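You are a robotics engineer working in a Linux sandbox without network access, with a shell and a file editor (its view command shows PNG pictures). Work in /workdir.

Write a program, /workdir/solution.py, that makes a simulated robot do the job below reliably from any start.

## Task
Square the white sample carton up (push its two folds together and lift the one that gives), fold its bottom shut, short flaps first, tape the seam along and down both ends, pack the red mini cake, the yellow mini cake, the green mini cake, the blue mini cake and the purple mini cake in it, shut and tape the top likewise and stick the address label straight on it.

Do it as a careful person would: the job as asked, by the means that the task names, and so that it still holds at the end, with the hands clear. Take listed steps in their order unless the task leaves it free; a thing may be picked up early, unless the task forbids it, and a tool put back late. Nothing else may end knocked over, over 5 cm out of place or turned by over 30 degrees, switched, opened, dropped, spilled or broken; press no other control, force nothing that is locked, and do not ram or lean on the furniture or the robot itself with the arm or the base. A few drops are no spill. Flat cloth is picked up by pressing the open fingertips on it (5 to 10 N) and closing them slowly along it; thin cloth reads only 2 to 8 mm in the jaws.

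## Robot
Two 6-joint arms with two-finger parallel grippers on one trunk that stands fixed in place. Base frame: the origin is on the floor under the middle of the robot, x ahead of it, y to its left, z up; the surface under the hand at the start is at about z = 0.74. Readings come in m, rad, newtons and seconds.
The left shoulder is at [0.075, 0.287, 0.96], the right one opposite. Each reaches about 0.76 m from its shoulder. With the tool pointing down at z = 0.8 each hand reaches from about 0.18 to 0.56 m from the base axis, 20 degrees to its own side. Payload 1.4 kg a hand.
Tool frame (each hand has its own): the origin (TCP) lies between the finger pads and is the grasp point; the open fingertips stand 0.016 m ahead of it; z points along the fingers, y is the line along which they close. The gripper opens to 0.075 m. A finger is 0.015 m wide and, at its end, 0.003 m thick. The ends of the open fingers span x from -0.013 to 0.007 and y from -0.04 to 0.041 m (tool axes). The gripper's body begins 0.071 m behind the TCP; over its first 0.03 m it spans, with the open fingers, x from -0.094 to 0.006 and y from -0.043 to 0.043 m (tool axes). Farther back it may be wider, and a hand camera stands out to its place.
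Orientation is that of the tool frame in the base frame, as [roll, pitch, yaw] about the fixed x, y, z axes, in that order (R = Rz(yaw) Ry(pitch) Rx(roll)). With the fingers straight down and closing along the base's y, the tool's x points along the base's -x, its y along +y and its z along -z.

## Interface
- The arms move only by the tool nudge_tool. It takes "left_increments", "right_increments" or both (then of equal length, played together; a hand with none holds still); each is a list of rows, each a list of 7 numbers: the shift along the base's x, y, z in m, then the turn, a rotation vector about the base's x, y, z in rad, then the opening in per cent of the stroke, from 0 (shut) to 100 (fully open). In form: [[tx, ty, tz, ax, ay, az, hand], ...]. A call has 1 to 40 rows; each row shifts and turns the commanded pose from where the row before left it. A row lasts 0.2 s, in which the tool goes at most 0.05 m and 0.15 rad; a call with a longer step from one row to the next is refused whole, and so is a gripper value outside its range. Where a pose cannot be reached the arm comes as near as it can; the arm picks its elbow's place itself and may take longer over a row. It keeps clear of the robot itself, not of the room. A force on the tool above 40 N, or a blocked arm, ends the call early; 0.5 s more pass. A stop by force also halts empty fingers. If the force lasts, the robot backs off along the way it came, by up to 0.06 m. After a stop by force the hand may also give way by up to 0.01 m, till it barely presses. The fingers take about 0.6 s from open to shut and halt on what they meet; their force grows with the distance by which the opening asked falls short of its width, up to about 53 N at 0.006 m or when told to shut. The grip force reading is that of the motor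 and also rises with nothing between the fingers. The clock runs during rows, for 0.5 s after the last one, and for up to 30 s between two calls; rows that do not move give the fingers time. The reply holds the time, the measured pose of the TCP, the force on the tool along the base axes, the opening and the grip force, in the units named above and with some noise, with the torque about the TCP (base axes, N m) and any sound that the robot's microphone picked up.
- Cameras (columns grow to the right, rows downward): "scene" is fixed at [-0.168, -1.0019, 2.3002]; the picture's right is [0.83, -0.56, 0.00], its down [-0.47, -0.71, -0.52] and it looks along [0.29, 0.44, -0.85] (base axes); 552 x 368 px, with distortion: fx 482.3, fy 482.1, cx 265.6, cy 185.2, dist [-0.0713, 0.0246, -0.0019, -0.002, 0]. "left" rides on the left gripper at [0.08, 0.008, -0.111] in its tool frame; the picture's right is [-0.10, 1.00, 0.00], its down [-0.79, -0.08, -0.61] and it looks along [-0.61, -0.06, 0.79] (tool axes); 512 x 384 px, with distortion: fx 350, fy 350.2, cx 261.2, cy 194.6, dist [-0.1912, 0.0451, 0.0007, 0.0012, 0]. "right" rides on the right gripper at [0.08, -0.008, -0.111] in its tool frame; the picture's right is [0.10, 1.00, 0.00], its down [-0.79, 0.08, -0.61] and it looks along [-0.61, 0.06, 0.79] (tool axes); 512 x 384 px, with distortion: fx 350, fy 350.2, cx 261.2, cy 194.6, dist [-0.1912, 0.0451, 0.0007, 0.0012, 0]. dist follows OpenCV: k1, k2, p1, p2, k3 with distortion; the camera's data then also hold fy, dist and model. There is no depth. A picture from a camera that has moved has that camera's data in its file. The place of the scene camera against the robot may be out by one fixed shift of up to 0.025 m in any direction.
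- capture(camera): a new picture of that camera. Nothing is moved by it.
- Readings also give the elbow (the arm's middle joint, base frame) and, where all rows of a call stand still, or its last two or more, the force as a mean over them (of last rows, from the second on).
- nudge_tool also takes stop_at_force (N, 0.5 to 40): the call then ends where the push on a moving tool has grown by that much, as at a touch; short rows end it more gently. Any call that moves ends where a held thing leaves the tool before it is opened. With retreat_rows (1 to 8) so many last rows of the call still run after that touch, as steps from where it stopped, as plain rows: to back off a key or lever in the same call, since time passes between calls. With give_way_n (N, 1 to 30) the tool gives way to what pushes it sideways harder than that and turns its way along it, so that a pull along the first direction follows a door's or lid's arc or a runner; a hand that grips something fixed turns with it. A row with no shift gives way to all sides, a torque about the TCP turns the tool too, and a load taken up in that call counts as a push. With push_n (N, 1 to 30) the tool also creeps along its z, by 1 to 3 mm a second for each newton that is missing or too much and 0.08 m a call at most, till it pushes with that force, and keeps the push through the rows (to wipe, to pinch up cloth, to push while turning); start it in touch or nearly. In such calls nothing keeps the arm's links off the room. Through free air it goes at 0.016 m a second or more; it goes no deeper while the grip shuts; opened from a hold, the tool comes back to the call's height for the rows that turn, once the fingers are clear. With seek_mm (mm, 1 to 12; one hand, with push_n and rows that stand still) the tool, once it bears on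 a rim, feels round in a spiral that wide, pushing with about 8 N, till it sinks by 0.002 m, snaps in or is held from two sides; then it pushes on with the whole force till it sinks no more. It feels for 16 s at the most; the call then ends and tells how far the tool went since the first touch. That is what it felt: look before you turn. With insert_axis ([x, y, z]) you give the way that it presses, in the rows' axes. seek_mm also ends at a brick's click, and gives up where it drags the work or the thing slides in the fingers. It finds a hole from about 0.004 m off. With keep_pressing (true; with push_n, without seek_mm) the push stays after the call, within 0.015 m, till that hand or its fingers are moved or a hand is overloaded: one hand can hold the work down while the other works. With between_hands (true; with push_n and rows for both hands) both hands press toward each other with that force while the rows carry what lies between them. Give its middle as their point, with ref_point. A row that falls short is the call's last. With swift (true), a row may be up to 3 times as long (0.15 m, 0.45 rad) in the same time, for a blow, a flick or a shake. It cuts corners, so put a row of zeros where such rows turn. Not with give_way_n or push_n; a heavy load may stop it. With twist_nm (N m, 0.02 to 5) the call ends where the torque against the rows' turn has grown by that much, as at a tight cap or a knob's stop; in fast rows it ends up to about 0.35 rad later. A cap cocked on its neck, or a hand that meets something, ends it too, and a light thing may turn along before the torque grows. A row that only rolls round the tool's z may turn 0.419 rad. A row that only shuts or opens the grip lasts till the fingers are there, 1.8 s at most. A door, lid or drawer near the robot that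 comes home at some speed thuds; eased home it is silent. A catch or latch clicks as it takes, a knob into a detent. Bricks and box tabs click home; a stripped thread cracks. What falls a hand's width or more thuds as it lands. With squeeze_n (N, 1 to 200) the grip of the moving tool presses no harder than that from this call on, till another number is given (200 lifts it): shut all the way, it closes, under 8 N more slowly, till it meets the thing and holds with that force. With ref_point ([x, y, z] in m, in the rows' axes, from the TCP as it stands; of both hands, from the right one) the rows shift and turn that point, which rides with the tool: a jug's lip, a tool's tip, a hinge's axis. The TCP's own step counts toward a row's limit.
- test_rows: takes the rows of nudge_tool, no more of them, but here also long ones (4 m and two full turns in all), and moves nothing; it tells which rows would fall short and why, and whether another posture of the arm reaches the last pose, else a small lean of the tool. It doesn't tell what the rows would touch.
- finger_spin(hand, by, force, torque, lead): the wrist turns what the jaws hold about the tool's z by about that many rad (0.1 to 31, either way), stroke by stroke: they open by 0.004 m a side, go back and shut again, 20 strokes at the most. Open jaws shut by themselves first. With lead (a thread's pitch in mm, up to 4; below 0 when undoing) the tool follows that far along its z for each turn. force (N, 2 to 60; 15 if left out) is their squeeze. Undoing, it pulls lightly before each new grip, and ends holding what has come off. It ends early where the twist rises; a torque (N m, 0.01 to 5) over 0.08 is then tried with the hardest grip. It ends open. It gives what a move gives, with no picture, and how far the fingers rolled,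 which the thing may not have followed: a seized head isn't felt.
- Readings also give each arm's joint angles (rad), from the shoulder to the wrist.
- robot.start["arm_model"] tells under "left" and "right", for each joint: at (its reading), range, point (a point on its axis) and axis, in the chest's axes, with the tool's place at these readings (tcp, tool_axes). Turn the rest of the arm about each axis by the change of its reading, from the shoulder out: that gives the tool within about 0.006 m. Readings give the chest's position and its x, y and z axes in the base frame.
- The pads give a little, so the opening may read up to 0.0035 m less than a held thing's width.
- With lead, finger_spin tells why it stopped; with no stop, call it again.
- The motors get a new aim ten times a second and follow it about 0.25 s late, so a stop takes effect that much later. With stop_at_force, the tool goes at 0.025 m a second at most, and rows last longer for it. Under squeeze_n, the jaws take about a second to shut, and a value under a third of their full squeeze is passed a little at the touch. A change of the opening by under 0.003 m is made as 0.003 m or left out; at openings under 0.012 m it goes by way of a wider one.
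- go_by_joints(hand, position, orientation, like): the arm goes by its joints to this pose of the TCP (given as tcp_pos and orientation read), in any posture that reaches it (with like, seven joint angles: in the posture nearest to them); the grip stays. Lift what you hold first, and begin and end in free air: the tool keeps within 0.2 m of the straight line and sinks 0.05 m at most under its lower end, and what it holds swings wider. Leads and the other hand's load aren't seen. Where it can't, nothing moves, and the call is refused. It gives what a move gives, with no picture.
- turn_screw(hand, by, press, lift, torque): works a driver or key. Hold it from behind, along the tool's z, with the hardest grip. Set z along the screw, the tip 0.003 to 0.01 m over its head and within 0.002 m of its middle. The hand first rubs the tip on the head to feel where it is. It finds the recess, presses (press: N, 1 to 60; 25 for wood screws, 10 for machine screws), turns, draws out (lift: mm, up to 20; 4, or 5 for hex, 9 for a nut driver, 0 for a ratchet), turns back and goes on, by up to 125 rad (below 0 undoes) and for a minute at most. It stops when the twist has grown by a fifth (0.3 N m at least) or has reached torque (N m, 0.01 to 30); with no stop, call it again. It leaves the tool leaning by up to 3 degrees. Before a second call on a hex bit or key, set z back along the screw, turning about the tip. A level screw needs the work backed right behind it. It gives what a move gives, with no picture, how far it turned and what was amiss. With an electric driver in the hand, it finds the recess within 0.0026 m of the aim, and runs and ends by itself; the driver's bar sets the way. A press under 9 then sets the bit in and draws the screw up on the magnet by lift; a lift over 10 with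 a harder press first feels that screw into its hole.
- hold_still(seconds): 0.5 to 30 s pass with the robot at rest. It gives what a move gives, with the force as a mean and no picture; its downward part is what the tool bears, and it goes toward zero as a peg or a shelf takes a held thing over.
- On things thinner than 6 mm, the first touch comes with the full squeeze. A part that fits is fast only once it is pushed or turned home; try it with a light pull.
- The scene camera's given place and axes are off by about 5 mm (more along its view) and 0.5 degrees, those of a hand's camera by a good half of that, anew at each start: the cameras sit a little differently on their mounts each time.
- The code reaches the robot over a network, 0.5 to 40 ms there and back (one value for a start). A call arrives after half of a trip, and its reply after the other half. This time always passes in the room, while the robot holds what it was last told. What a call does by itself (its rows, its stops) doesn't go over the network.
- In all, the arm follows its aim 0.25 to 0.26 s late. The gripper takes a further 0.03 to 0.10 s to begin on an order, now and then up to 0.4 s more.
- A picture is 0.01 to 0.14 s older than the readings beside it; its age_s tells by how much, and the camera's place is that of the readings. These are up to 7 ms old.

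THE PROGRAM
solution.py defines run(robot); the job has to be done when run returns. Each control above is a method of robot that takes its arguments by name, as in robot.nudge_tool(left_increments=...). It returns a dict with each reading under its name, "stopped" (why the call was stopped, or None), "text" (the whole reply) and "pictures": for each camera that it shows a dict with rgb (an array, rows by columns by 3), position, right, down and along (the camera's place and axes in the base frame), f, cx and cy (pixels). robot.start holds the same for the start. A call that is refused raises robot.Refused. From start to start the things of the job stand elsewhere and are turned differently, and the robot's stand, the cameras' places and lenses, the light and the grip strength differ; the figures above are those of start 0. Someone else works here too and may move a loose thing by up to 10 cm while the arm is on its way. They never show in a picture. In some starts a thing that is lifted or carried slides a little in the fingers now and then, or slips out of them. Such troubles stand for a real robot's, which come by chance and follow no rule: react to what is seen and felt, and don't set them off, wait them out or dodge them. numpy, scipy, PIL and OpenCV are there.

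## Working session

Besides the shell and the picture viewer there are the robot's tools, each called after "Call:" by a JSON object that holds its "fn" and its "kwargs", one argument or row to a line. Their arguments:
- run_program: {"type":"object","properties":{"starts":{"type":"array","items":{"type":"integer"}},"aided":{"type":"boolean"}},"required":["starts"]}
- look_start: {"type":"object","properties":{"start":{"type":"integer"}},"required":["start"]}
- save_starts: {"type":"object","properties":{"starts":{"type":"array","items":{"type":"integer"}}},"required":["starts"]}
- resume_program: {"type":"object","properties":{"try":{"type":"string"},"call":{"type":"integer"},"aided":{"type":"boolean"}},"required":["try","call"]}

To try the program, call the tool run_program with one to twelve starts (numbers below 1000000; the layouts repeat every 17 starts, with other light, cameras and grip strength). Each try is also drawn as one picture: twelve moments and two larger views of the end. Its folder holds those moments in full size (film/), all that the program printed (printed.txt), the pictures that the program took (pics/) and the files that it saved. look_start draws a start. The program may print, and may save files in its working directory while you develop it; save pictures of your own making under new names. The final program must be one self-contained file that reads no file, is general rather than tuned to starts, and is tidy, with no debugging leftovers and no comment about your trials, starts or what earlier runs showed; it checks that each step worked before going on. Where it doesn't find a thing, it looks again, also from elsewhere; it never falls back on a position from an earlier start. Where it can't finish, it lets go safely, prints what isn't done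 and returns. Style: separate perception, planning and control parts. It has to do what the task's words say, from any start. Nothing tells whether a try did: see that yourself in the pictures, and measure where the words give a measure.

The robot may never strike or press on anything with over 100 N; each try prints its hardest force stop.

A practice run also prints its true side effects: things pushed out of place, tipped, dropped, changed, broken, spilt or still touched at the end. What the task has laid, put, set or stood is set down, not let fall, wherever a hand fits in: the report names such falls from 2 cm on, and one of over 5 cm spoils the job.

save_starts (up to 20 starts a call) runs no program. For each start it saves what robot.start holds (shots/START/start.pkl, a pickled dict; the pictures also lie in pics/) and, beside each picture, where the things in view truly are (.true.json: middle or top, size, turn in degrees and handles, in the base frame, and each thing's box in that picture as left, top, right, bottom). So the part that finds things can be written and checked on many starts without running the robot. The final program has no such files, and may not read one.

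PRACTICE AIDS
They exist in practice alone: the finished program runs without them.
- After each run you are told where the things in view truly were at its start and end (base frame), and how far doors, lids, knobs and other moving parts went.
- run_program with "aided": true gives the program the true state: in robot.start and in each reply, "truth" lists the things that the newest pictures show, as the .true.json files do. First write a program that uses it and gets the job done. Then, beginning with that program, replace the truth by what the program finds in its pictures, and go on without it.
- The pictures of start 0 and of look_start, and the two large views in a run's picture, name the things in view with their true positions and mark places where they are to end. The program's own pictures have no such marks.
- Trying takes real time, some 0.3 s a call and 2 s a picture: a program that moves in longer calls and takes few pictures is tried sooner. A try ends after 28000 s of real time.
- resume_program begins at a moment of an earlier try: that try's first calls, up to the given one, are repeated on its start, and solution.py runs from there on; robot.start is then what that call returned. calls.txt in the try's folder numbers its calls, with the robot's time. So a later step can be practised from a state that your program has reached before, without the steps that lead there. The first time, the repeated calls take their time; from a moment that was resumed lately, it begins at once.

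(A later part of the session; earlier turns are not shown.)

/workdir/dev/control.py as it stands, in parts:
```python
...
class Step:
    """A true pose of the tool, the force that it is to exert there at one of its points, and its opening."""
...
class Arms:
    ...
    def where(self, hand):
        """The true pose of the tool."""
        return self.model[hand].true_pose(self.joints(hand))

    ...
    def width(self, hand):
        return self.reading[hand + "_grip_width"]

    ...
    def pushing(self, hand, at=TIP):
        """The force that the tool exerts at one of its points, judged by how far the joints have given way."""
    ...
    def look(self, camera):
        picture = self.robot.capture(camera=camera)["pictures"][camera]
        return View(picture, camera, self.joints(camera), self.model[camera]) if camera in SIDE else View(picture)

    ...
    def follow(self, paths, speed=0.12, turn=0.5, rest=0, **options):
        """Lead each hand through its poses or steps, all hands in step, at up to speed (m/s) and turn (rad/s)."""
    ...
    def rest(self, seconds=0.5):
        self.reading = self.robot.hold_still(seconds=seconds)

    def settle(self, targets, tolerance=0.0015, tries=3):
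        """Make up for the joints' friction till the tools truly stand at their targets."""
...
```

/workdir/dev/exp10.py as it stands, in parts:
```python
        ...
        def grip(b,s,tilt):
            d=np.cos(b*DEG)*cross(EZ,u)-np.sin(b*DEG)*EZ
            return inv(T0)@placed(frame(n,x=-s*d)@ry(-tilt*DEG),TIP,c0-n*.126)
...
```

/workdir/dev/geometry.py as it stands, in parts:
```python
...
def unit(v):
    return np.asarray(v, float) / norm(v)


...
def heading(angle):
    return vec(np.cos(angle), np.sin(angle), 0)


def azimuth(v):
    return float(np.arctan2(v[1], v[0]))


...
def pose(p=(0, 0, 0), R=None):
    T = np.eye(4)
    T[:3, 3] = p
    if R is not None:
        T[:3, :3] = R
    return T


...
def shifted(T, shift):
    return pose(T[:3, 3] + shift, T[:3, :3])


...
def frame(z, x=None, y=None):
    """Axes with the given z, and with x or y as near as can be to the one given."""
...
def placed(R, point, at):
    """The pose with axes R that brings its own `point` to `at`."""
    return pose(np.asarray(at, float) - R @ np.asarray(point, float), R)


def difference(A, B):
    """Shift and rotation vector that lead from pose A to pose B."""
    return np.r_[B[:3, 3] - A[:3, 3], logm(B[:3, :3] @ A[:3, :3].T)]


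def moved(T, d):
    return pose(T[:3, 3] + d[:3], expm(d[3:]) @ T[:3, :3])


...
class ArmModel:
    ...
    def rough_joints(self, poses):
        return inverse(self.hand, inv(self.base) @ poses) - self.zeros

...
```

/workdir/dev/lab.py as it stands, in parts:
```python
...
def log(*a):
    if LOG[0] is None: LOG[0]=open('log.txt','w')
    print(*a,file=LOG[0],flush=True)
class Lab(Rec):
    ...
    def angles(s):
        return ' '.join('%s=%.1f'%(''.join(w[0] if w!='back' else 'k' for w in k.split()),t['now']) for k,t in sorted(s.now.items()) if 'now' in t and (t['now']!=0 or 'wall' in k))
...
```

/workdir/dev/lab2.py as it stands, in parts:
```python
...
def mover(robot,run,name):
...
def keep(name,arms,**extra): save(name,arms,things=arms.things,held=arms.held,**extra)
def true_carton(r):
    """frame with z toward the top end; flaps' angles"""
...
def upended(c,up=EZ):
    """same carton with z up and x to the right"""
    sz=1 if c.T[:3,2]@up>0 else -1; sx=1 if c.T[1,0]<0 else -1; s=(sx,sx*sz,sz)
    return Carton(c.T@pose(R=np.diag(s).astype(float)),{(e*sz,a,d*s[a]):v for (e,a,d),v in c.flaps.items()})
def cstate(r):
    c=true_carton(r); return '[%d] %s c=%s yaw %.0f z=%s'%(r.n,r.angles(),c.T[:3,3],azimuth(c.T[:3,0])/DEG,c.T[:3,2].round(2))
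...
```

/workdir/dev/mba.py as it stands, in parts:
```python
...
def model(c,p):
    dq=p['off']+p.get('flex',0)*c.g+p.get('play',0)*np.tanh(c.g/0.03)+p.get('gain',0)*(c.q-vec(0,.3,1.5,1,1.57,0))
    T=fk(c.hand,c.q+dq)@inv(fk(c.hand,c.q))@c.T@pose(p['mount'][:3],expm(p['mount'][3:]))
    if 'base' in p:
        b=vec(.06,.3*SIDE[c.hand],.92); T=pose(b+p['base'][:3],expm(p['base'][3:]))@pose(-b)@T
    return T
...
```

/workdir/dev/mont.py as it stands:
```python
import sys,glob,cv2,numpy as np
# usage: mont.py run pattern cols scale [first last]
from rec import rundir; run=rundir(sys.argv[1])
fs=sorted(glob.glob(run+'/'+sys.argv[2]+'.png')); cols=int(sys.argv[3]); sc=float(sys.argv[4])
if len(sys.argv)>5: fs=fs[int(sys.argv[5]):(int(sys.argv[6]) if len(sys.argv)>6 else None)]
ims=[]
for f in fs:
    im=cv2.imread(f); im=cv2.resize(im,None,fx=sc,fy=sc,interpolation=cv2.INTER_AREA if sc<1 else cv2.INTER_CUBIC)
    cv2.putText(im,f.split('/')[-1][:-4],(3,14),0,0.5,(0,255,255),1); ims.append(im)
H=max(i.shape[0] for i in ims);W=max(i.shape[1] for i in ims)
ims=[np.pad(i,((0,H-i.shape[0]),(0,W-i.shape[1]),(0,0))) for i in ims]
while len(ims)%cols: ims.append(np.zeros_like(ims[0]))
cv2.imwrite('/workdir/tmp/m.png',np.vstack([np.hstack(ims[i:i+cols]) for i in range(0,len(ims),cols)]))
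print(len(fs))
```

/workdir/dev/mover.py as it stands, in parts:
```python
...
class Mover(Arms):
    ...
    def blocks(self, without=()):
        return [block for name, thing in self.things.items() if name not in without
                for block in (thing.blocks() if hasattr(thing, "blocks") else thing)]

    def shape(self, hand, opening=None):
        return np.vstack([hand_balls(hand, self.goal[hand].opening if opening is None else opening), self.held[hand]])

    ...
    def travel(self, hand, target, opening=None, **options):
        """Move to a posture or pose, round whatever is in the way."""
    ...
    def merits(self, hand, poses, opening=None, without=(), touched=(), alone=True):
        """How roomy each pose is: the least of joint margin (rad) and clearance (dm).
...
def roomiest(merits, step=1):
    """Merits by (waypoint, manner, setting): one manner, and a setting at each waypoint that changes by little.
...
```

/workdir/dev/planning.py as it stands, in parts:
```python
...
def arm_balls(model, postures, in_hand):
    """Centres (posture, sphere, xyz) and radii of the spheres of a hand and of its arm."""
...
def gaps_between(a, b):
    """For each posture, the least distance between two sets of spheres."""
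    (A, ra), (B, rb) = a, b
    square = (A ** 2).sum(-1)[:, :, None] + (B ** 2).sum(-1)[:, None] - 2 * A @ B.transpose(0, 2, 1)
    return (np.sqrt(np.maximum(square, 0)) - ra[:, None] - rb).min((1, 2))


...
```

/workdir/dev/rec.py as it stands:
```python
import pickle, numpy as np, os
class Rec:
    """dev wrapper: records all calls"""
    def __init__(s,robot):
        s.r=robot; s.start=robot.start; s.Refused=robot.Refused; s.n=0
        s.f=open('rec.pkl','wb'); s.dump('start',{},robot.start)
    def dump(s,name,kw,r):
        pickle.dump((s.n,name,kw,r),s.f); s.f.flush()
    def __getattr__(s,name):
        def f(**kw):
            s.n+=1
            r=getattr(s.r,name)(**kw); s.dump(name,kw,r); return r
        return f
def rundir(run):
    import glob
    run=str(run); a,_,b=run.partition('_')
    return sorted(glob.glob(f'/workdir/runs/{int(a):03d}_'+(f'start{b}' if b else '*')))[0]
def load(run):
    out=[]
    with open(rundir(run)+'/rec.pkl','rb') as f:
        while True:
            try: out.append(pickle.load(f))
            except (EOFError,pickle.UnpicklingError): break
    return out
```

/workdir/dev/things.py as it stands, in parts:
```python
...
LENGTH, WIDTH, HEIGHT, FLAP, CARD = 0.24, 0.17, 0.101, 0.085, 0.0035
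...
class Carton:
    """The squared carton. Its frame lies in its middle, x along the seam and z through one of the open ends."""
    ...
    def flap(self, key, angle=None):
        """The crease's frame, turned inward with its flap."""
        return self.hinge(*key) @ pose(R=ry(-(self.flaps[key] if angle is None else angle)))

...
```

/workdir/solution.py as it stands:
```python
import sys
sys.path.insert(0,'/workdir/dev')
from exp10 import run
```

```bash
cd /workdir/dev; cat > exp14.py <<'E'
from lab2 import *
KEY=(1,1,1)
def stand_up(arms,r,c,place,yawe,foot,h='right'):
    u=unit(c.T[:3,0]*vec(1,1,0))*np.sign(-c.T[1,0]); yaw=azimuth(u)
    lying=lambda yaw: np.c_[heading(yaw),EZ,-heading(yaw+PI/2)]
    corner=vec(0,-.0885,-foot); apex=np.arctan2(foot+.05,.175)
    p0=vec(*c.T[:2,3],.8285)+lying(yaw)@corner; p1=vec(*place,.74)-heading(yawe+PI/2)*.0885
    th=np.r_[np.linspace(0,apex,5),np.linspace(apex,PI/2,5)[1:]]; t=np.minimum(1,th/apex)
    B=[placed(lying(yaw+(yawe-yaw)*k)@rx(-a),corner,p0+(p1-p0)*k) for a,k in zip(th,t)]
    es=np.arange(0,125,5)*DEG; manners=[(s,p,f) for s in (-.04,0,.04) for p in range(-45,46,15) for f in (1,-1)]
    G=np.array([pose((CARD/2,s,.065),frame(vec(0,np.sin(p*DEG),-np.cos(p*DEG)),y=f*EX)) for s,p,f in manners]); M=[]
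    for b,a in zip(B,th):
        c=Carton(b); F=np.array([c.flap(KEY,a-e) for e in es])
        lead=np.interp(a,[0,apex,PI/2],[0,18*DEG,-25*DEG]); ok=(es-a>=lead-1e-6)&(es-a<=(30 if a==0 else 45)*DEG+1e-6)
        m=np.full((len(G),len(es)),-1.); m[:,ok]=arms.merits(h,F[None,ok]@G[:,None],.02,('carton',),c.blocks((KEY,))); M.append(m)
    k,idx,m=roomiest(np.array(M),6); log(m,manners[k],es[idx]/DEG)
    P=[Carton(b).flap(KEY,a-es[i])@G[k] for b,a,i in zip(B,th,idx)]
    def show(tag):
        arms.look('scene'); c=true_carton(r); log(tag,cstate(r),'theta %.0f'%(np.arcsin(abs(c.T[2,2]))/DEG),'tcp',(tf(inv(c.flap((-1,1,-1))),arms.where(h)[:3,3])*1000).round(),arms.width(h),arms.pushing(h).round(1))
    at=pose((Carton(B[0]).flap(KEY,0)@G[k])[:3,3],P[0][:3,:3])
    arms.travel(h,at@pose((0,0,-.065)),.05); arms.go(h,at,speed=.06); arms.settle({h:at}); show('at')
    arms.go(h,Step(moved(at,.5*difference(at,P[0])),opening=.02),Step(P[0],opening=0),rest=3,speed=.05); show('shut')
    for j in range(1,len(P)):
        arms.go(h,shifted(P[j],-.004*EZ*(j>=4)),speed=.06); show((j,round(th[j]/DEG),B[j][:3,3]))
    keep('down',arms)
    arms.grip(h,.05); show('open'); arms.go(h,P[-1]@pose((0,0,-.06)),speed=.06); show('free')
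def run(robot):
    r,arms,_=mover(robot,'20_3','square'); arms.look('scene')
    c=arms.things['carton']=true_carton(r); log(cstate(r))
    stand_up(arms,r,c,(.40,-.26),-PI/2,.132)
    arms.things['carton']=upended(true_carton(r))
    keep('stood',arms)
E
python dry.py exp14 20_3 141 && sed -i 's/from exp[0-9]* /from exp14 /' ../solution.py; grep -v TEXT ../tmp/dry/log.txt | head -3
```

```text
ck down 164
ck stood 168
dry ok, 21 s
[142] kw=86.9 ltf=1.3 lw=93.1 rbf=0.2 rw=93.1 c=[ 0.374 -0.219  0.828] yaw -90 z=[ 1.   -0.01  0.  ]
0.27570371656892956 (0.04, 0, -1) [30. 35. 45. 55. 65. 65. 65. 65. 65.]
at [146] kw=86.9 ltf=1.3 lw=93.1 rbf=0.2 rw=93.1 c=[ 0.374 -0.219  0.828] yaw -90 z=[ 1.   -0.01  0.  ] theta 0 tcp [ 2. 39. 65.] 0.0 [-4.3  0.5  2.5]
```

Call:
{"fn": "resume_program", "kwargs": {
  "try": "020_start3",
  "call": 141,
  "aided": true
}}

```text
start 3: the program ran to its end; ended at 171 s after 27 calls; force stops 0; side effects: none; picture: runs/029_start3/film.png
truly, at the start (base frame, m): white sample carton middle [0.372, -0.214, 0.742], turned -88.0 degrees; mini cake middle [0.294, 0.19, 0.76], turned 18.0 degrees; white sample carton inside top [0.327, -0.216, 0.828], turned -88.0 degrees; mini cake middle [0.327, 0.031, 0.76], turned -106.0 degrees; mini cake middle [0.42, -0.016, 0.76], turned -171.0 degrees; mini cake middle [0.541, -0.087, 0.76], turned 9.0 degrees; mini cake middle [0.376, 0.221, 0.76], turned -108.0 degrees; address label middle [0.537, 0.071, 0.815], turned -88.0 degrees; white sample carton left bottom flap middle [0.28, -0.183, 0.749], turned to 0.0 degrees (shut 90.0, open 0.0); white sample carton left wall middle [0.37, -0.179, 0.749], turned to 2.0 degrees (shut 90.0, open 0.0); white sample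 carton front bottom flap middle [0.278, -0.218, 0.742], turned to 0.0 degrees (shut 90.0, open 0.0); white sample carton left top flap middle [0.46, -0.175, 0.749], turned to 0.0 degrees (shut 90.0, open 0.0); white sample carton front top flap middle [0.465, -0.21, 0.742], turned to 0.0 degrees (shut 90.0, open 0.0); white sample carton back bottom flap middle [0.285, -0.388, 0.752], turned to 0.0 degrees (shut 90.0, open 0.0); white sample carton back wall middle [0.379, -0.384, 0.752], turned to 178.0 degrees (shut 90.0, open 0.0); white sample carton right bottom flap middle [0.29, -0.423, 0.745], turned to -0.0 degrees (shut 90.0, open 0.0)
truly, at the end (base frame, m): white sample carton middle [0.299, -0.241, 0.876], turned -88.0 degrees; mini cake middle [0.294, 0.19, 0.76], turned 18.0 degrees; white sample carton inside top [0.386, -0.238, 0.921], turned -88.0 degrees; mini cake middle [0.327, 0.031, 0.76], turned -106.0 degrees; mini cake middle [0.42, -0.014, 0.76], turned -170.0 degrees; mini cake middle [0.541, -0.087, 0.76], turned 9.0 degrees; mini cake middle [0.376, 0.221, 0.76], turned -108.0 degrees; address label middle [0.537, 0.071, 0.815], turned -88.0 degrees; white sample carton back bottom flap middle [0.467, -0.257, 0.97], turned to 7.2 degrees (shut 90.0, open 0.0); white sample carton left bottom flap middle [0.382, -0.127, 0.966], turned to -0.2 degrees (shut 90.0, open 0.0); white sample carton front bottom flap middle [0.3, -0.241, 0.97], turned to 0.4 degrees (shut 90.0, open 0.0); white sample carton back wall middle [0.472, -0.256, 0.876], turned to 97.3 degrees (shut 90.0, open 0.0); white sample carton right bottom flap middle [0.39, -0.371, 0.966], turned to -0.6 degrees (shut 90.0, open 0.0); white sample carton left wall middle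 [0.382, -0.127, 0.876], turned to 82.7 degrees (shut 90.0, open 0.0); white sample carton right wall middle [0.39, -0.371, 0.876], turned to 82.7 degrees (shut 90.0, open 0.0); label feeder middle [0.563, 0.072, 0.777], turned -88.0 degrees
truly, parts that move: white sample carton left bottom flap turns from 90 (shut) to 0 (open) degrees: 0 at the start, -0.2 to 0 on the way, -0.2 at the end; white sample carton left wall turns from 90 (shut) to 0 (open) degrees: 2 at the start, 2 to 105.2 on the way, 82.7 at the end; white sample carton front bottom flap turns from 90 (shut) to 0 (open) degrees: 0 at the start, 0 to 0.5 on the way, 0.4 at the end; white sample carton left top flap turns from 90 (shut) to 0 (open) degrees: 0 at the start, 0 to 1.3 on the way, 1.3 at the end; white sample carton front top flap turns from 90 (shut) to 0 (open) degrees: 0 at the start, 0 to 0 on the way, 0 at the end; white sample carton back bottom flap turns from 90 (shut) to 0 (open) degrees: 0 at the start, -18.5 to 23.5 on the way, 7.2 at the end; white sample carton back wall turns from 90 (shut) to 0 (open) degrees: 178 at the start, 74.8 to 178 on the way, 97.3 at the end; white sample carton right bottom flap turns from 90 (shut) to 0 (open) degrees: -0 at the start, -0.6 to 0.2 on the way, -0.6 at the end
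ck down 164
ck stood 168
```

```bash
cd /workdir/dev; grep -v TEXT ../runs/029_start3/log.txt; python mont.py 29 'pics/*scene' 5 .7
```

```text
[142] kw=86.9 ltf=1.3 lw=93.1 rbf=0.2 rw=93.1 c=[ 0.374 -0.219  0.828] yaw -90 z=[ 1.   -0.01  0.  ]
0.27570371656892956 (0.04, 0, -1) [30. 35. 45. 55. 65. 65. 65. 65. 65.]
at [146] ktf=0.5 kw=86.9 fbf=0.5 ltf=1.3 lw=93.1 rbf=0.2 rw=93.1 c=[ 0.374 -0.218  0.829] yaw -90 z=[ 1.   -0.    0.01] theta 0 tcp [ 2. 38. 64.] 0.0511 [ 4.3  0.1 -2.2]
shut [148] kbf=-18.5 ktf=0.5 kw=88.8 fbf=0.4 ltf=1.3 lw=91.2 rbf=0.2 rw=91.2 c=[ 0.373 -0.221  0.834] yaw -91 z=[ 1.   -0.02 -0.08] theta 5 tcp [ 0. 35. 67.] 0.0038 [ 1.1  0.8 -2.8]
(1, 12, array([ 0.346, -0.229,  0.853])) [150] kbf=-14.8 ktf=0.5 kw=90.2 fbf=0.4 lw=89.8 rbf=0.2 rw=89.8 c=[ 0.347 -0.226  0.856] yaw -91 z=[ 0.96 -0.01 -0.26] theta 15 tcp [-0. 33. 67.] 0.0038 [-3.3  0.7  0.2]
(2, 23, array([ 0.322, -0.239,  0.873])) [152] kbf=-13.5 ktf=0.5 kw=92.2 fbf=0.4 ltf=1.3 lw=87.8 rbf=0.2 rw=87.8 c=[ 0.323 -0.233  0.875] yaw -91 z=[ 0.89 -0.01 -0.45] theta 27 tcp [-1. 31. 67.] 0.0038 [-2.8  0.8  0.6]
(3, 35, array([ 0.302, -0.25 ,  0.888])) [154] kbf=-11.8 ktf=0.5 kw=93.7 fbf=0.4 lw=86.3 rbf=0.2 rw=86.3 c=[ 0.302 -0.241  0.89 ] yaw -91 z=[ 0.78 -0.   -0.63] theta 39 tcp [-1. 30. 67.] 0.0035 [-2.3  0.8  0.9]
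(4, 46, array([ 0.284, -0.26 ,  0.896])) [156] kbf=-11.8 ktf=0.5 kw=96.4 fbf=0.4 lw=83.6 rbf=0.2 rw=83.6 c=[ 0.293 -0.249  0.896] yaw -92 z=[ 0.67 -0.01 -0.74] theta 48 tcp [-2. 28. 66.] 0.0038 [-2.9  1.1  1.5]
(5, 57, array([ 0.314, -0.26 ,  0.899])) [158] kbf=-5.3 ktf=0.5 kw=96.8 fbf=0.4 lw=83.2 rbf=0.2 rw=83.2 c=[ 0.319 -0.249  0.898] yaw -92 z=[ 0.54 -0.01 -0.84] theta 57 tcp [-1. 28. 66.] 0.0032 [-0.8  0.7 -0.6]
(6, 68, array([ 0.344, -0.26 ,  0.896])) [160] kbf=3.7 ktf=0.5 kw=96.9 fbf=0.4 lw=83.1 rbf=0.2 rw=83.1 c=[ 0.347 -0.249  0.896] yaw -93 z=[ 0.37 -0.   -0.93] theta 68 tcp [-2. 28. 66.] 0.0032 [-0.   0.5 -1.5]
(7, 79, array([ 0.373, -0.26 ,  0.886])) [162] kbf=12.8 ktf=0.5 kw=96.8 fbf=0.4 lw=83.2 rbf=0.2 rw=83.2 c=[ 0.376 -0.249  0.889] yaw -93 z=[ 0.2  -0.01 -0.98] theta 79 tcp [-2. 27. 66.] 0.0038 [ 0.3  0.4 -2.2]
(8, 90, array([ 0.4  , -0.26 ,  0.872])) [164] kbf=23.5 ktf=0.5 kw=97.0 fbf=0.4 lw=83.0 rbf=-0.6 rw=83.0 c=[ 0.403 -0.249  0.876] yaw -93 z=[ 0.   -0.01 -1.  ] theta 90 tcp [-2. 27. 66.] 0.0038 [ 0.   0.4 -2. ]
ck down 164
open [166] kbf=7.2 ktf=0.4 kw=97.3 fbf=0.4 lbf=-0.2 lw=82.7 rbf=-0.6 rw=82.7 c=[ 0.386 -0.25   0.876] yaw -91 z=[ 0.   -0.01 -1.  ] theta 90 tcp [-4. 26. 56.] 0.05 [-0.5  0.5 -0.5]
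free [168] kbf=7.2 kw=97.3 fbf=0.4 lbf=-0.2 lw=82.7 rbf=-0.6 rw=82.7 c=[ 0.386 -0.249  0.876] yaw -90 z=[ 0. -0. -1.] theta 90 tcp [-25.  24. 104.] 0.05 [-2.5  1.2  3.9]
ck stood 168
14
```

View /workdir/tmp/m.png

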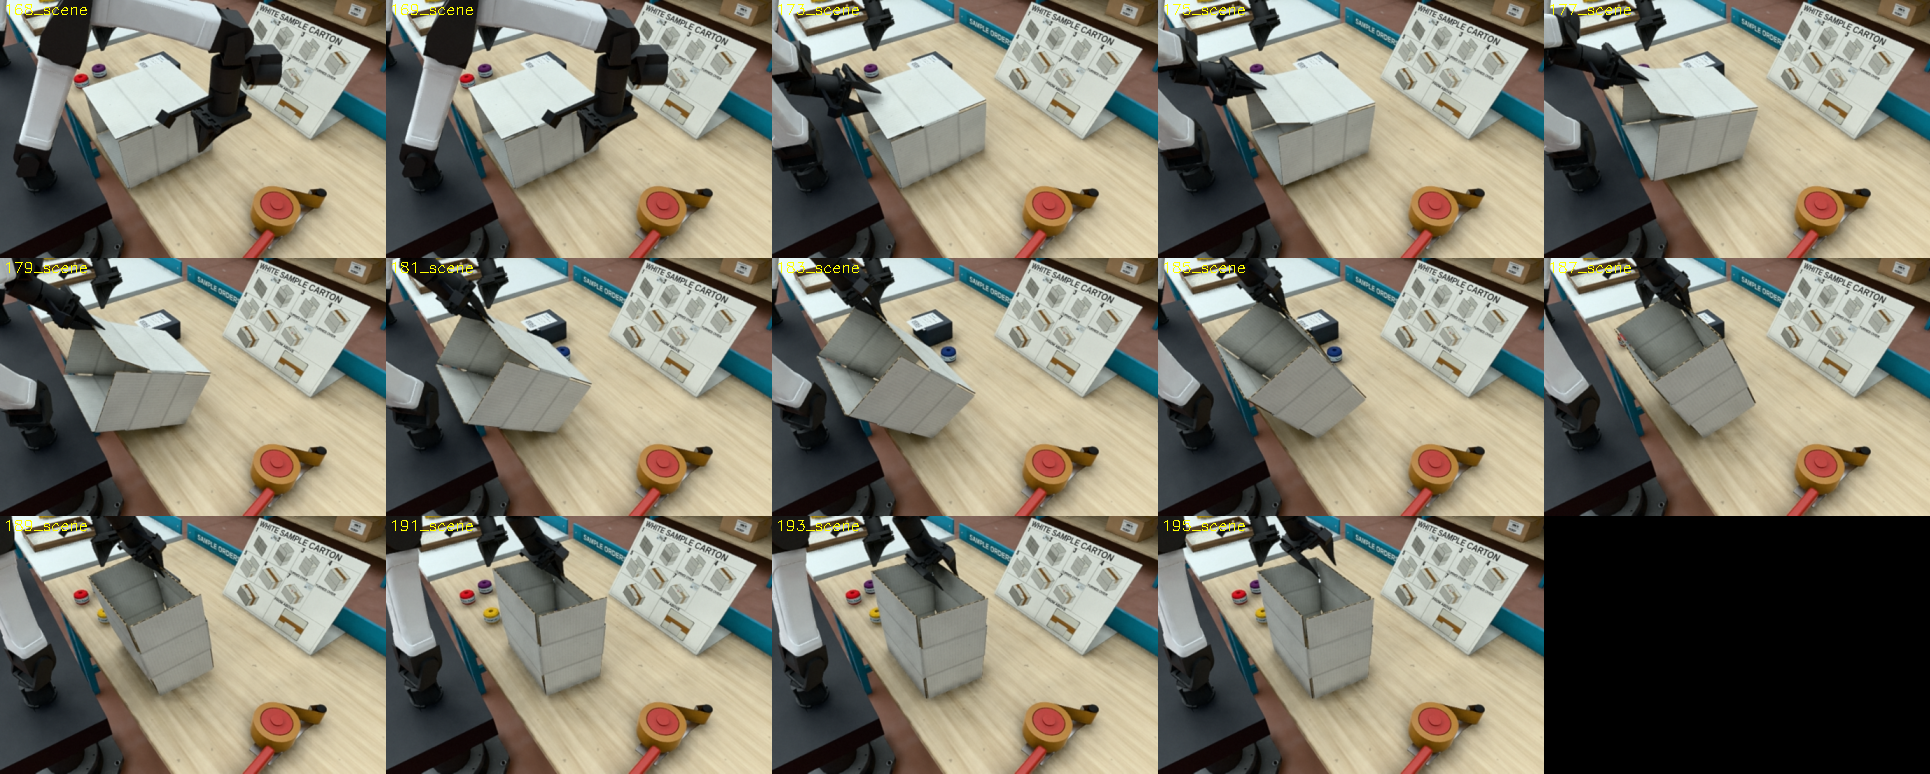

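```bash
cd /workdir/dev
cat >> mover.py <<'E'


ATTITUDES = np.array([rz(a * DEG) @ ry((p - 90) * DEG) @ FINGERS_DOWN @ rz(r * DEG)
                      for p in range(20, 101, 10) for a in range(-105, 106, 15) for r in range(-100, 101, 25)])


def poses_at(points, attitudes, held=TIP):
    """Poses by (point, attitude) that bring a point of the tool to each of the points."""
    T = np.tile(np.eye(4), (len(points), len(attitudes), 1, 1))
    T[..., :3, :3], T[..., :3, 3] = attitudes, np.asarray(points)[:, None] - attitudes @ held
    return T


def best_pair(arms, poses, merits, opening, count=60):
    """Of each hand's paths, poses by (waypoint, choice), the two that are roomiest together."""
    top = {hand: np.argsort(-merits[hand])[:count] for hand in SIDE}
    spheres = {hand: [arm_balls(arms.model[hand], arms.model[hand].rough_joints(poses[hand][:, k]), arms.shape(hand, opening[hand]))
                      for k in top[hand]] for hand in SIDE}
    best = (-9, None, None)
    for i, a in zip(top["left"], spheres["left"]):
        for j, b in zip(top["right"], spheres["right"]):
            own = min(merits["left"][i], merits["right"][j]) + 0.1 * (merits["left"][i] + merits["right"][j])
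            if own > best[0]:
                best = max(best, (min(own, 12 * gaps_between(a, b).min()), i, j))
    return {"left": best[1], "right": best[2]}, best[0]
E
cat > exp15.py <<'E'
from lab2 import *
def fold_plan(arms,c,axis,top,rho=.055):
    sides={'left':-1,'right':1} if axis==0 else {'left':1,'right':-1}
    pt=lambda h,a,out=0: tf(c.flap((1,axis,sides[h]),a*DEG),(CARD+.003+out,0,rho))
    mine=[(1,axis,s) for s in (1,-1)]; poses={};merits={}
    for h in SIDE:
        P=poses[h]=poses_at([pt(h,-20),pt(h,30),pt(h,70),pt(h,top)],ATTITUDES)
        n=[-c.flap((1,axis,sides[h]),a*DEG)[:3,0] for a in (0,90)]
        facing=np.minimum(ATTITUDES[:,:,2]@n[0]+.3,ATTITUDES[:,:,2]@n[1]-.35)
        merits[h]=np.minimum(arms.merits(h,P,0,('carton',),c.blocks(mine)).min(0),facing)
    k,m=best_pair(arms,poses,merits,{h:0 for h in SIDE}); log('fold',m,[(merits[h][k[h]],ATTITUDES[k[h]][:,2],ATTITUDES[k[h]][:,0]) for h in SIDE])
    return lambda h,a,out=0: placed(ATTITUDES[k[h]],TIP,pt(h,a,out))
def run(robot):
    r,arms,_=mover(robot,'29_3','stood'); arms.look('scene')
    c=arms.things['carton']=upended(true_carton(r)); log(cstate(r),c.T)
    def show(tag,look=False):
        if look: arms.look('scene')
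        log(tag,cstate(r),[arms.pushing(h).round(1) for h in SIDE])
    S=fold_plan(arms,c,0,140)
    for h in ('right','left'): arms.travel(h,S(h,0,.03),0)
    show('near',1)
    now=-15
    for top in (45,90,120,150):
        for a in np.arange(max(now,top-45),top+1,15):
            arms.follow({h:[S(h,b) for b in np.linspace(now,a,4)] for h in SIDE},speed=.06); now=a; show(a)
        show('top',1)
        now=max(-15,top-90); arms.follow({h:[S(h,b) for b in np.linspace(top,now,6)] for h in SIDE},speed=.08); show('back')
        arms.rest(3); show('3s',1); keep('short%d'%top,arms)
E
python dry.py exp15 29_3 168 && sed -i 's/from exp[0-9]* /from exp15 /' ../solution.py; grep -v TEXT ../tmp/dry/log.txt | head -7
```

```text
ck short45 180
ck short90 188
ck short120 196
ck short150 204
dry ok, 40 s
[169] kbf=7.2 kw=97.3 fbf=0.4 lbf=-0.2 lw=82.7 rbf=-0.6 rw=82.7 c=[ 0.386 -0.249  0.876] yaw -90 z=[ 0. -0. -1.] [[-0.007  1.    -0.     0.386]
 [-1.    -0.007  0.    -0.249]
 [ 0.     0.     1.     0.876]
 [ 0.     0.     0.     1.   ]]
fold 0.20008398827994422 [(np.float64(0.14543996883595522), array([ 0.321, -0.557, -0.766]), array([-0.383,  0.663, -0.643])), (np.float64(0.4010002256039349), array([ 0.296,  0.171, -0.94 ]), array([-0.526, -0.792, -0.31 ]))]
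near [172] kbf=7.2 kw=97.3 fbf=0.4 lbf=-0.2 lw=82.7 rbf=-0.6 rw=82.7 c=[ 0.386 -0.249  0.876] yaw -90 z=[ 0. -0. -1.] [array([-0.7,  0.7,  1.2]), array([-1.3,  1.1,  5.1])]
0 [173] kbf=7.2 kw=97.3 fbf=0.4 lbf=-0.2 lw=82.7 rbf=-0.6 rw=82.7 c=[ 0.386 -0.249  0.876] yaw -90 z=[ 0. -0. -1.] [array([-0.7,  0.6,  1.1]), array([-1.5,  1. ,  5.2])]
```

Call:
{"fn": "resume_program", "kwargs": {
  "try": "029_start3",
  "call": 168,
  "aided": true
}}

```text
start 3: the program ran to its end; ended at 218 s after 36 calls; force stops 1, the hardest at 40 N; side effects: so carton left bottom is still touched; so carton right bottom is still touched; picture: runs/030_start3/film.png
truly, at the start (base frame, m): white sample carton middle [0.372, -0.214, 0.742], turned -88.0 degrees; mini cake middle [0.294, 0.19, 0.76], turned 18.0 degrees; white sample carton inside top [0.327, -0.216, 0.828], turned -88.0 degrees; mini cake middle [0.327, 0.031, 0.76], turned -106.0 degrees; mini cake middle [0.42, -0.016, 0.76], turned -171.0 degrees; mini cake middle [0.541, -0.087, 0.76], turned 9.0 degrees; mini cake middle [0.376, 0.221, 0.76], turned -108.0 degrees; address label middle [0.537, 0.071, 0.815], turned -88.0 degrees; white sample carton left bottom flap middle [0.28, -0.183, 0.749], turned to 0.0 degrees (shut 90.0, open 0.0); white sample carton left wall middle [0.37, -0.179, 0.749], turned to 2.0 degrees (shut 90.0, open 0.0); white sample carton front bottom flap middle [0.278, -0.218, 0.742], turned to 0.0 degrees (shut 90.0, open 0.0); white sample carton left top flap middle [0.46, -0.175, 0.749], turned to 0.0 degrees (shut 90.0, open 0.0); white sample carton front top flap middle [0.465, -0.21, 0.742], turned to 0.0 degrees (shut 90.0, open 0.0); white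 sample carton back bottom flap middle [0.285, -0.388, 0.752], turned to 0.0 degrees (shut 90.0, open 0.0); white sample carton back wall middle [0.379, -0.384, 0.752], turned to 178.0 degrees (shut 90.0, open 0.0); white sample carton right bottom flap middle [0.29, -0.423, 0.745], turned to -0.0 degrees (shut 90.0, open 0.0)
truly, at the end (base frame, m): white sample carton middle [0.365, -0.281, 0.876], turned -99.0 degrees; mini cake middle [0.294, 0.19, 0.76], turned 18.0 degrees; mini cake middle [0.327, 0.031, 0.76], turned -106.0 degrees; mini cake middle [0.42, -0.014, 0.76], turned -170.0 degrees; mini cake middle [0.546, -0.084, 0.76], turned 4.0 degrees; mini cake middle [0.376, 0.221, 0.76], turned -108.0 degrees; address label middle [0.537, 0.071, 0.815], turned -88.0 degrees; white sample carton right bottom flap middle [0.415, -0.348, 0.966], turned to 5.7 degrees (shut 90.0, open 0.0); white sample carton left bottom flap middle [0.451, -0.109, 0.966], turned to -4.4 degrees (shut 90.0, open 0.0); white sample carton front bottom flap middle [0.363, -0.281, 0.97], turned to -2.7 degrees (shut 90.0, open 0.0); white sample carton left wall middle [0.453, -0.111, 0.876], turned to 135.0 degrees (shut 90.0, open 0.0); white sample carton right wall middle [0.418, -0.351, 0.876], turned to 135.0 degrees (shut 90.0, open 0.0); white sample carton back bottom flap middle [0.5, -0.181, 0.97], turned to 8.6 degrees (shut 90.0, open 0.0); white sample carton back wall middle [0.506, -0.182, 0.876], turned to 45.0 degrees (shut 90.0, open 0.0); white sample carton left top flap middle [0.452, -0.11, 0.786], turned to -1.5 degrees (shut 90.0, open 0.0); white sample carton right top flap middle [0.417, -0.351, 0.786], turned to -0.1 degrees (shut 90.0, open 0.0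)
truly, parts that move: white sample carton left bottom flap turns from 90 (shut) to 0 (open) degrees: 0 at the start, -4.4 to 2.7 on the way, -4.4 at the end; white sample carton left wall turns from 90 (shut) to 0 (open) degrees: 2 at the start, 2 to 135 on the way, 135 at the end; white sample carton front bottom flap turns from 90 (shut) to 0 (open) degrees: 0 at the start, -2.7 to 0.5 on the way, -2.7 at the end; white sample carton left top flap turns from 90 (shut) to 0 (open) degrees: 0 at the start, -3.1 to 1.3 on the way, -1.5 at the end; white sample carton front top flap turns from 90 (shut) to 0 (open) degrees: 0 at the start, 0 to 0 on the way, 0 at the end; white sample carton back bottom flap turns from 90 (shut) to 0 (open) degrees: 0 at the start, -18.5 to 23.5 on the way, 8.6 at the end; white sample carton back wall turns from 90 (shut) to 0 (open) degrees: 178 at the start, 45 to 178 on the way, 45 at the end; white sample carton right bottom flap turns from 90 (shut) to 0 (open) degrees: -0 at the start, -0.6 to 5.7 on the way, 5.7 at the end
ck short45 180
ck short90 188
ck short120 196
ck short150 204
```

```bash
cd /workdir/dev; cut -c1-220 ../runs/030_start3/log.txt | head -24; python mont.py 30 'pics/*scene' 3 1 1 7
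```

```text
[169] kbf=7.2 kw=97.3 fbf=0.4 lbf=-0.2 lw=82.7 rbf=-0.6 rw=82.7 c=[ 0.386 -0.249  0.876] yaw -90 z=[ 0. -0. -1.] [[-0.007  1.    -0.     0.386]
 [-1.    -0.007  0.    -0.249]
 [ 0.     0.     1.     0.876]
 [ 0.     0.     0.     1.   ]]
fold 0.20008398827994422 [(np.float64(0.14543996883595522), array([ 0.321, -0.557, -0.766]), array([-0.383,  0.663, -0.643])), (np.float64(0.4010002256039349), array([ 0.296,  0.171, -0.94 ]), array([-0.526, -0.792, -0.3
near [172] kbf=7.2 fbf=0.4 lbf=-0.2 ltf=1.3 lw=82.7 rbf=-0.6 rw=82.7 c=[ 0.386 -0.248  0.876] yaw -89 z=[ 0.  0. -1.] [array([ 0.6, -0.6, -0.3]), array([-0.2,  0.2, -0.7])]
0 [173] kbf=7.2 kw=97.3 fbf=0.4 lbf=2.5 lw=82.7 rbf=1.3 rw=82.7 c=[ 0.387 -0.24   0.876] yaw -90 z=[ 0.01 -0.   -1.  ] [array([ 0.3, -1. , -0.8]), array([-0.7,  1.3,  2.4])]
15 [174] kbf=7.2 kw=97.4 fbf=0.4 lbf=2.7 lw=82.6 rbf=1.3 rw=82.6 c=[ 0.39  -0.239  0.876] yaw -91 z=[ 0.01 -0.   -1.  ] [array([ 0.7, -4.1, -2.1]), array([-0.6,  3.9,  2.3])]
30 [175] kbf=7.2 kw=97.4 fbf=0.4 lbf=2.7 ltf=1.3 lw=82.6 rbf=1.3 rw=82.6 c=[ 0.393 -0.239  0.876] yaw -91 z=[-0.01  0.   -1.  ] [array([ 1.2, -7.2, -4. ]), array([-0.7,  6.8,  1.7])]
45 [176] kbf=7.2 kw=97.4 fbf=0.4 lbf=2.7 ltf=1.3 lw=82.6 rbf=1.4 rw=82.6 c=[ 0.397 -0.239  0.876] yaw -91 z=[-0.01  0.   -1.  ] [array([  1.9, -10.2,  -6.1]), array([-0.6,  9.2, -0.4])]
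top [177] kbf=7.2 kw=97.4 fbf=0.4 lbf=2.7 ltf=1.3 lw=82.6 rbf=1.4 rw=82.6 c=[ 0.397 -0.239  0.876] yaw -91 z=[-0.01  0.   -1.  ] [array([  1.9, -10.2,  -6.1]), array([-0.6,  9.2, -0.4])]
back [178] kbf=7.2 fbf=0.4 lbf=1.4 ltf=1.3 lw=82.1 rbf=1.3 rw=82.1 c=[ 0.391 -0.24   0.876] yaw -91 z=[ 0.  0. -1.] [array([-0.5,  0.7,  1.6]), array([-0.5,  0.8,  1.2])]
3s [180] kbf=7.2 fbf=0.4 lbf=1.4 ltf=1.3 lw=82.1 rbf=1.3 rw=82.1 c=[ 0.391 -0.24   0.876] yaw -91 z=[ 0.  0. -1.] [array([-0.5,  0.7,  1.6]), array([-0.5,  0.8,  1.2])]
ck short45 180
45 [181] kbf=7.2 kw=97.0 fbf=0.4 lbf=2.7 ltf=1.3 lw=83.0 rbf=1.4 rw=83.0 c=[ 0.403 -0.239  0.876] yaw -93 z=[-0.01  0.   -1.  ] [array([  1.5, -10.1,  -6.1]), array([-0.7,  9.1, -0.1])]
60 [182] kbf=7.2 kw=96.6 fbf=0.4 lbf=2.6 ltf=1.3 lw=83.4 rbf=1.5 rw=83.4 c=[ 0.41  -0.24   0.876] yaw -93 z=[-0.01  0.   -1.  ] [array([  2. , -12.4,  -8.2]), array([-0.8, 10.9, -2.5])]
75 [183] kbf=7.2 kw=96.6 fbf=0.4 lbf=2.7 ltf=1.3 lw=83.5 rbf=1.5 rw=83.5 c=[ 0.417 -0.24   0.875] yaw -93 z=[-0.02  0.   -1.  ] [array([  2.7, -14.6, -10.4]), array([-0.5, 11.8, -5.3])]
90 [184] kbf=7.2 kw=95.5 fbf=0.4 lbf=2.6 ltf=1.1 lw=84.6 rbf=1.6 rw=84.5 c=[ 0.424 -0.242  0.874] yaw -93 z=[-0.03  0.   -1.  ] [array([  3.2, -16.1, -12.4]), array([-0. , 12.1, -8.5])]
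top [185] kbf=7.2 kw=95.5 fbf=0.4 lbf=2.6 ltf=1.1 lw=84.6 rbf=1.6 rw=84.5 c=[ 0.424 -0.242  0.874] yaw -93 z=[-0.03  0.   -1.  ] [array([  3.2, -16.1, -12.4]), array([-0. , 12.1, -8.5])]
back [186] kbf=7.1 kw=94.6 fbf=0.4 lbf=2.4 lw=85.4 rbf=1.7 rtf=0.2 rw=85.4 c=[ 0.394 -0.243  0.876] yaw -93 z=[ 0. -0. -1.] [array([-1.2, -0.6,  0.2]), array([-0.2,  2.2,  1.5])]
3s [188] kbf=7.1 kw=94.6 fbf=0.4 lbf=2.4 lw=85.4 rbf=1.7 rtf=0.2 rw=85.4 c=[ 0.394 -0.243  0.876] yaw -93 z=[ 0. -0. -1.] [array([-1.3, -0.6,  0.2]), array([-0.2,  2.2,  1.2])]
ck short90 188
75 [189] kbf=7.1 kw=94.8 fbf=0.4 lbf=2.5 ltf=1.1 lw=85.2 rbf=1.7 rw=85.2 c=[ 0.415 -0.241  0.874] yaw -93 z=[-0.02  0.   -1.  ] [array([  2.5, -14. , -10.1]), array([-0.4, 12. , -5.4])]
90 [190] kbf=7.1 kw=93.5 fbf=0.4 lbf=2.4 ltf=1.0 lw=86.5 rbf=1.9 rw=86.5 c=[ 0.417 -0.243  0.874] yaw -93 z=[-0.03  0.   -1.  ] [array([  4.1, -16.1, -12.8]), array([ 1.3, 12. , -9.7])]
6
```

View /workdir/tmp/m.png

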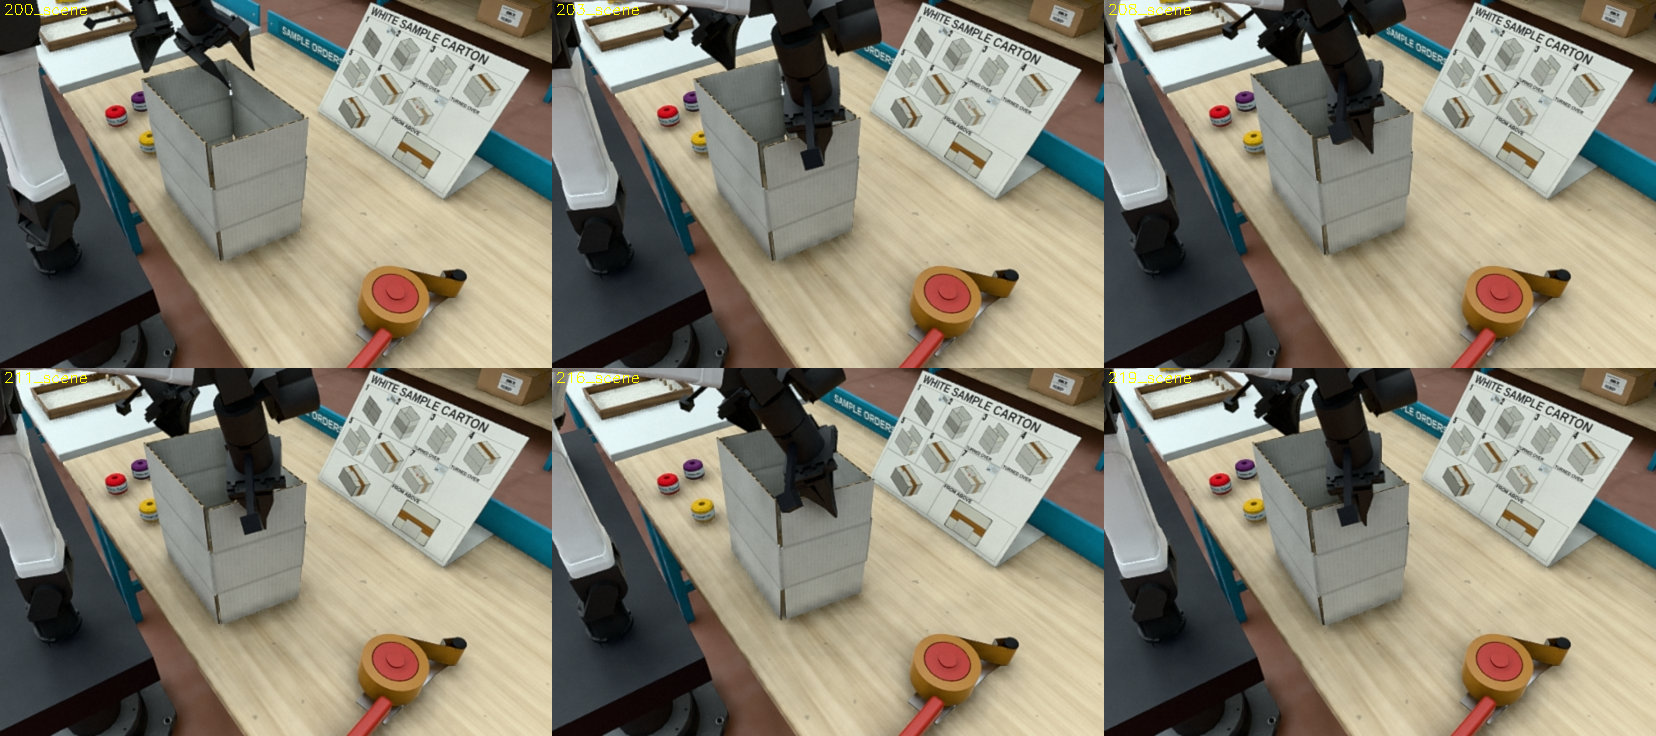

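```bash
cd /workdir/dev; cat > exp15.py <<'E'
from lab2 import *
def fold_plan(arms,c,axis,angles,inside=False,rho=.055):
    sides={'left':-1,'right':1} if axis==0 else {'left':1,'right':-1}
    pt=lambda h,a,up=0: tf(c.flap((1,axis,sides[h]),a*DEG),(-.003 if inside else CARD+.003,0,rho))+up*EZ
    mine=[(1,axis,s) for s in (1,-1)]; poses={};merits={}
    for h in SIDE:
        P=poses[h]=poses_at([pt(h,a) for a in angles],ATTITUDES)
        n=[c.flap((1,axis,sides[h]),a*DEG)[:3,0]*(1 if inside else -1) for a in (0,angles[-1])]
        facing=np.minimum(ATTITUDES[:,:,2]@n[0]+.4,ATTITUDES[:,:,2]@n[1]+.2)
        merits[h]=np.minimum(arms.merits(h,P,0,('carton',),c.blocks(mine)).min(0),facing)
    k,m=best_pair(arms,poses,merits,{h:0 for h in SIDE}); log('fold',m,[(merits[h][k[h]],ATTITUDES[k[h]][:,2],ATTITUDES[k[h]][:,0]) for h in SIDE])
    return lambda h,a,up=0: placed(ATTITUDES[k[h]],TIP,pt(h,a,up))
def run(robot):
    r,arms,_=mover(robot,'29_3','stood'); arms.look('scene')
    c=arms.things['carton']=upended(true_carton(r)); log(cstate(r))
    def show(tag,look=False):
        if look: arms.look('scene')
        log(tag,cstate(r),[arms.pushing(h).round(1) for h in SIDE])
    def sweep(S,a,b,speed=.06): return arms.follow({h:[S(h,x) for x in np.linspace(a,b,5)] for h in SIDE},speed=speed)
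    S=fold_plan(arms,c,1,(25,0,-40),True,.065)
    for h in ('right','left'): arms.travel(h,S(h,28,.04),0)
    sweep(S,28,10); show('in',1)
    for a in (-5,-20,-35): sweep(S,a+15,a); show(a)
    sweep(S,-35,10); arms.follow({h:[S(h,10,.04)] for h in SIDE}); show('spread',1)
    c=arms.things['carton']=upended(true_carton(r)); keep('spread',arms)
    S=fold_plan(arms,c,0,(-20,30,70,130))
    for h in ('right','left'): arms.travel(h,S(h,-30),0)
    show('near',1)
    now=-15
    for top in (45,90,125):
        for a in np.arange(max(0,top-45),top+1,15):
            sweep(S,now,a); now=a; show(a)
            if arms.pushing('left')@arms.pushing('left')>100: return
        show('top',1)
        now=max(-15,top-80); sweep(S,top,now,.08); show('back')
        arms.rest(3); show('3s',1); keep('short%d'%top,arms)
E
python dry.py exp15 29_3 168 ; grep fold ../tmp/dry/log.txt | head -7
```

```text
ck spread 179
ck short45 190
ck short90 198
ck short125 206
dry ok, 45 s
fold 0.29048773708024705 [(np.float64(0.2849853304837531), array([ 0.814, -0.47 , -0.342]), array([-0.48 , -0.211, -0.852])), (np.float64(0.23817200366533794), array([ 0.166,  0.621, -0.766]), array([-0.984,  0.058, -0.166]))]
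fold 0.3830945422969325 [(np.float64(0.31181319976049005), array([ 0.166, -0.621, -0.766]), array([-0.198,  0.74 , -0.643])), (np.float64(0.4010002256039349), array([ 0.296,  0.171, -0.94 ]), array([-0.526, -0.792, -0.31 ]))]
```

Call:
{"fn": "resume_program", "kwargs": {
  "try": "029_start3",
  "call": 168,
  "aided": true
}}

```text
start 3: the program ran to its end; ended at 221 s after 38 calls; force stops 0; side effects: so carton left bottom is still touched; so carton right bottom is still touched; picture: runs/031_start3/film.png
truly, at the start (base frame, m): white sample carton middle [0.372, -0.214, 0.742], turned -88.0 degrees; mini cake middle [0.294, 0.19, 0.76], turned 18.0 degrees; white sample carton inside top [0.327, -0.216, 0.828], turned -88.0 degrees; mini cake middle [0.327, 0.031, 0.76], turned -106.0 degrees; mini cake middle [0.42, -0.016, 0.76], turned -171.0 degrees; mini cake middle [0.541, -0.087, 0.76], turned 9.0 degrees; mini cake middle [0.376, 0.221, 0.76], turned -108.0 degrees; address label middle [0.537, 0.071, 0.815], turned -88.0 degrees; white sample carton left bottom flap middle [0.28, -0.183, 0.749], turned to 0.0 degrees (shut 90.0, open 0.0); white sample carton left wall middle [0.37, -0.179, 0.749], turned to 2.0 degrees (shut 90.0, open 0.0); white sample carton front bottom flap middle [0.278, -0.218, 0.742], turned to 0.0 degrees (shut 90.0, open 0.0); white sample carton left top flap middle [0.46, -0.175, 0.749], turned to 0.0 degrees (shut 90.0, open 0.0); white sample carton front top flap middle [0.465, -0.21, 0.742], turned to 0.0 degrees (shut 90.0, open 0.0); white sample carton back bottom flap middle [0.285, -0.388, 0.752], turned to 0.0 degrees (shut 90.0, open 0.0); white sample carton back wall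 middle [0.379, -0.384, 0.752], turned to 178.0 degrees (shut 90.0, open 0.0); white sample carton right bottom flap middle [0.29, -0.423, 0.745], turned to -0.0 degrees (shut 90.0, open 0.0)
truly, at the end (base frame, m): white sample carton middle [0.284, -0.249, 0.876], turned -80.0 degrees; mini cake middle [0.294, 0.19, 0.76], turned 18.0 degrees; mini cake middle [0.327, 0.031, 0.76], turned -106.0 degrees; mini cake middle [0.42, -0.014, 0.76], turned -170.0 degrees; mini cake middle [0.541, -0.087, 0.76], turned 9.0 degrees; mini cake middle [0.376, 0.221, 0.76], turned -108.0 degrees; address label middle [0.537, 0.071, 0.815], turned -88.0 degrees; white sample carton right bottom flap middle [0.389, -0.335, 0.957], turned to 38.0 degrees (shut 90.0, open 0.0); white sample carton left bottom flap middle [0.352, -0.152, 0.954], turned to 44.8 degrees (shut 90.0, open 0.0); white sample carton right wall middle [0.391, -0.361, 0.876], turned to 84.9 degrees (shut 90.0, open 0.0); white sample carton left wall middle [0.349, -0.121, 0.876], turned to 84.9 degrees (shut 90.0, open 0.0); white sample carton back bottom flap middle [0.458, -0.234, 0.97], turned to -1.8 degrees (shut 90.0, open 0.0); white sample carton front bottom flap middle [0.28, -0.25, 0.97], turned to -4.6 degrees (shut 90.0, open 0.0); white sample carton back wall middle [0.457, -0.234, 0.876], turned to 95.1 degrees (shut 90.0, open 0.0); white sample carton left top flap middle [0.349, -0.122, 0.787], turned to 1.3 degrees (shut 90.0, open 0.0); white sample carton right top flap middle [0.391, -0.361, 0.787], turned to 0.0 degrees (shut 90.0, open 0.0)
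truly, parts that move: white sample carton left bottom flap turns from 90 (shut) to 0 (open) degrees: 0 at the start, -0.2 to 73.1 on the way, 44.8 at the end; white sample carton left wall turns from 90 (shut) to 0 (open) degrees: 2 at the start, 2 to 86.5 on the way, 84.9 at the end; white sample carton front bottom flap turns from 90 (shut) to 0 (open) degrees: 0 at the start, -17.7 to 0.4 on the way, -4.6 at the end; white sample carton left top flap turns from 90 (shut) to 0 (open) degrees: 0 at the start, 0 to 1.3 on the way, 1.3 at the end; white sample carton front top flap turns from 90 (shut) to 0 (open) degrees: 0 at the start, 0 to 1.3 on the way, 1.2 at the end; white sample carton back bottom flap turns from 90 (shut) to 0 (open) degrees: 0 at the start, -11.6 to 7.2 on the way, -1.8 at the end; white sample carton back wall turns from 90 (shut) to 0 (open) degrees: 178 at the start, 93.5 to 178 on the way, 95.1 at the end; white sample carton right bottom flap turns from 90 (shut) to 0 (open) degrees: -0 at the start, -0.6 to 69.2 on the way, 38 at the end
ck spread 179
ck short45 190
ck short90 198
ck short125 206
```

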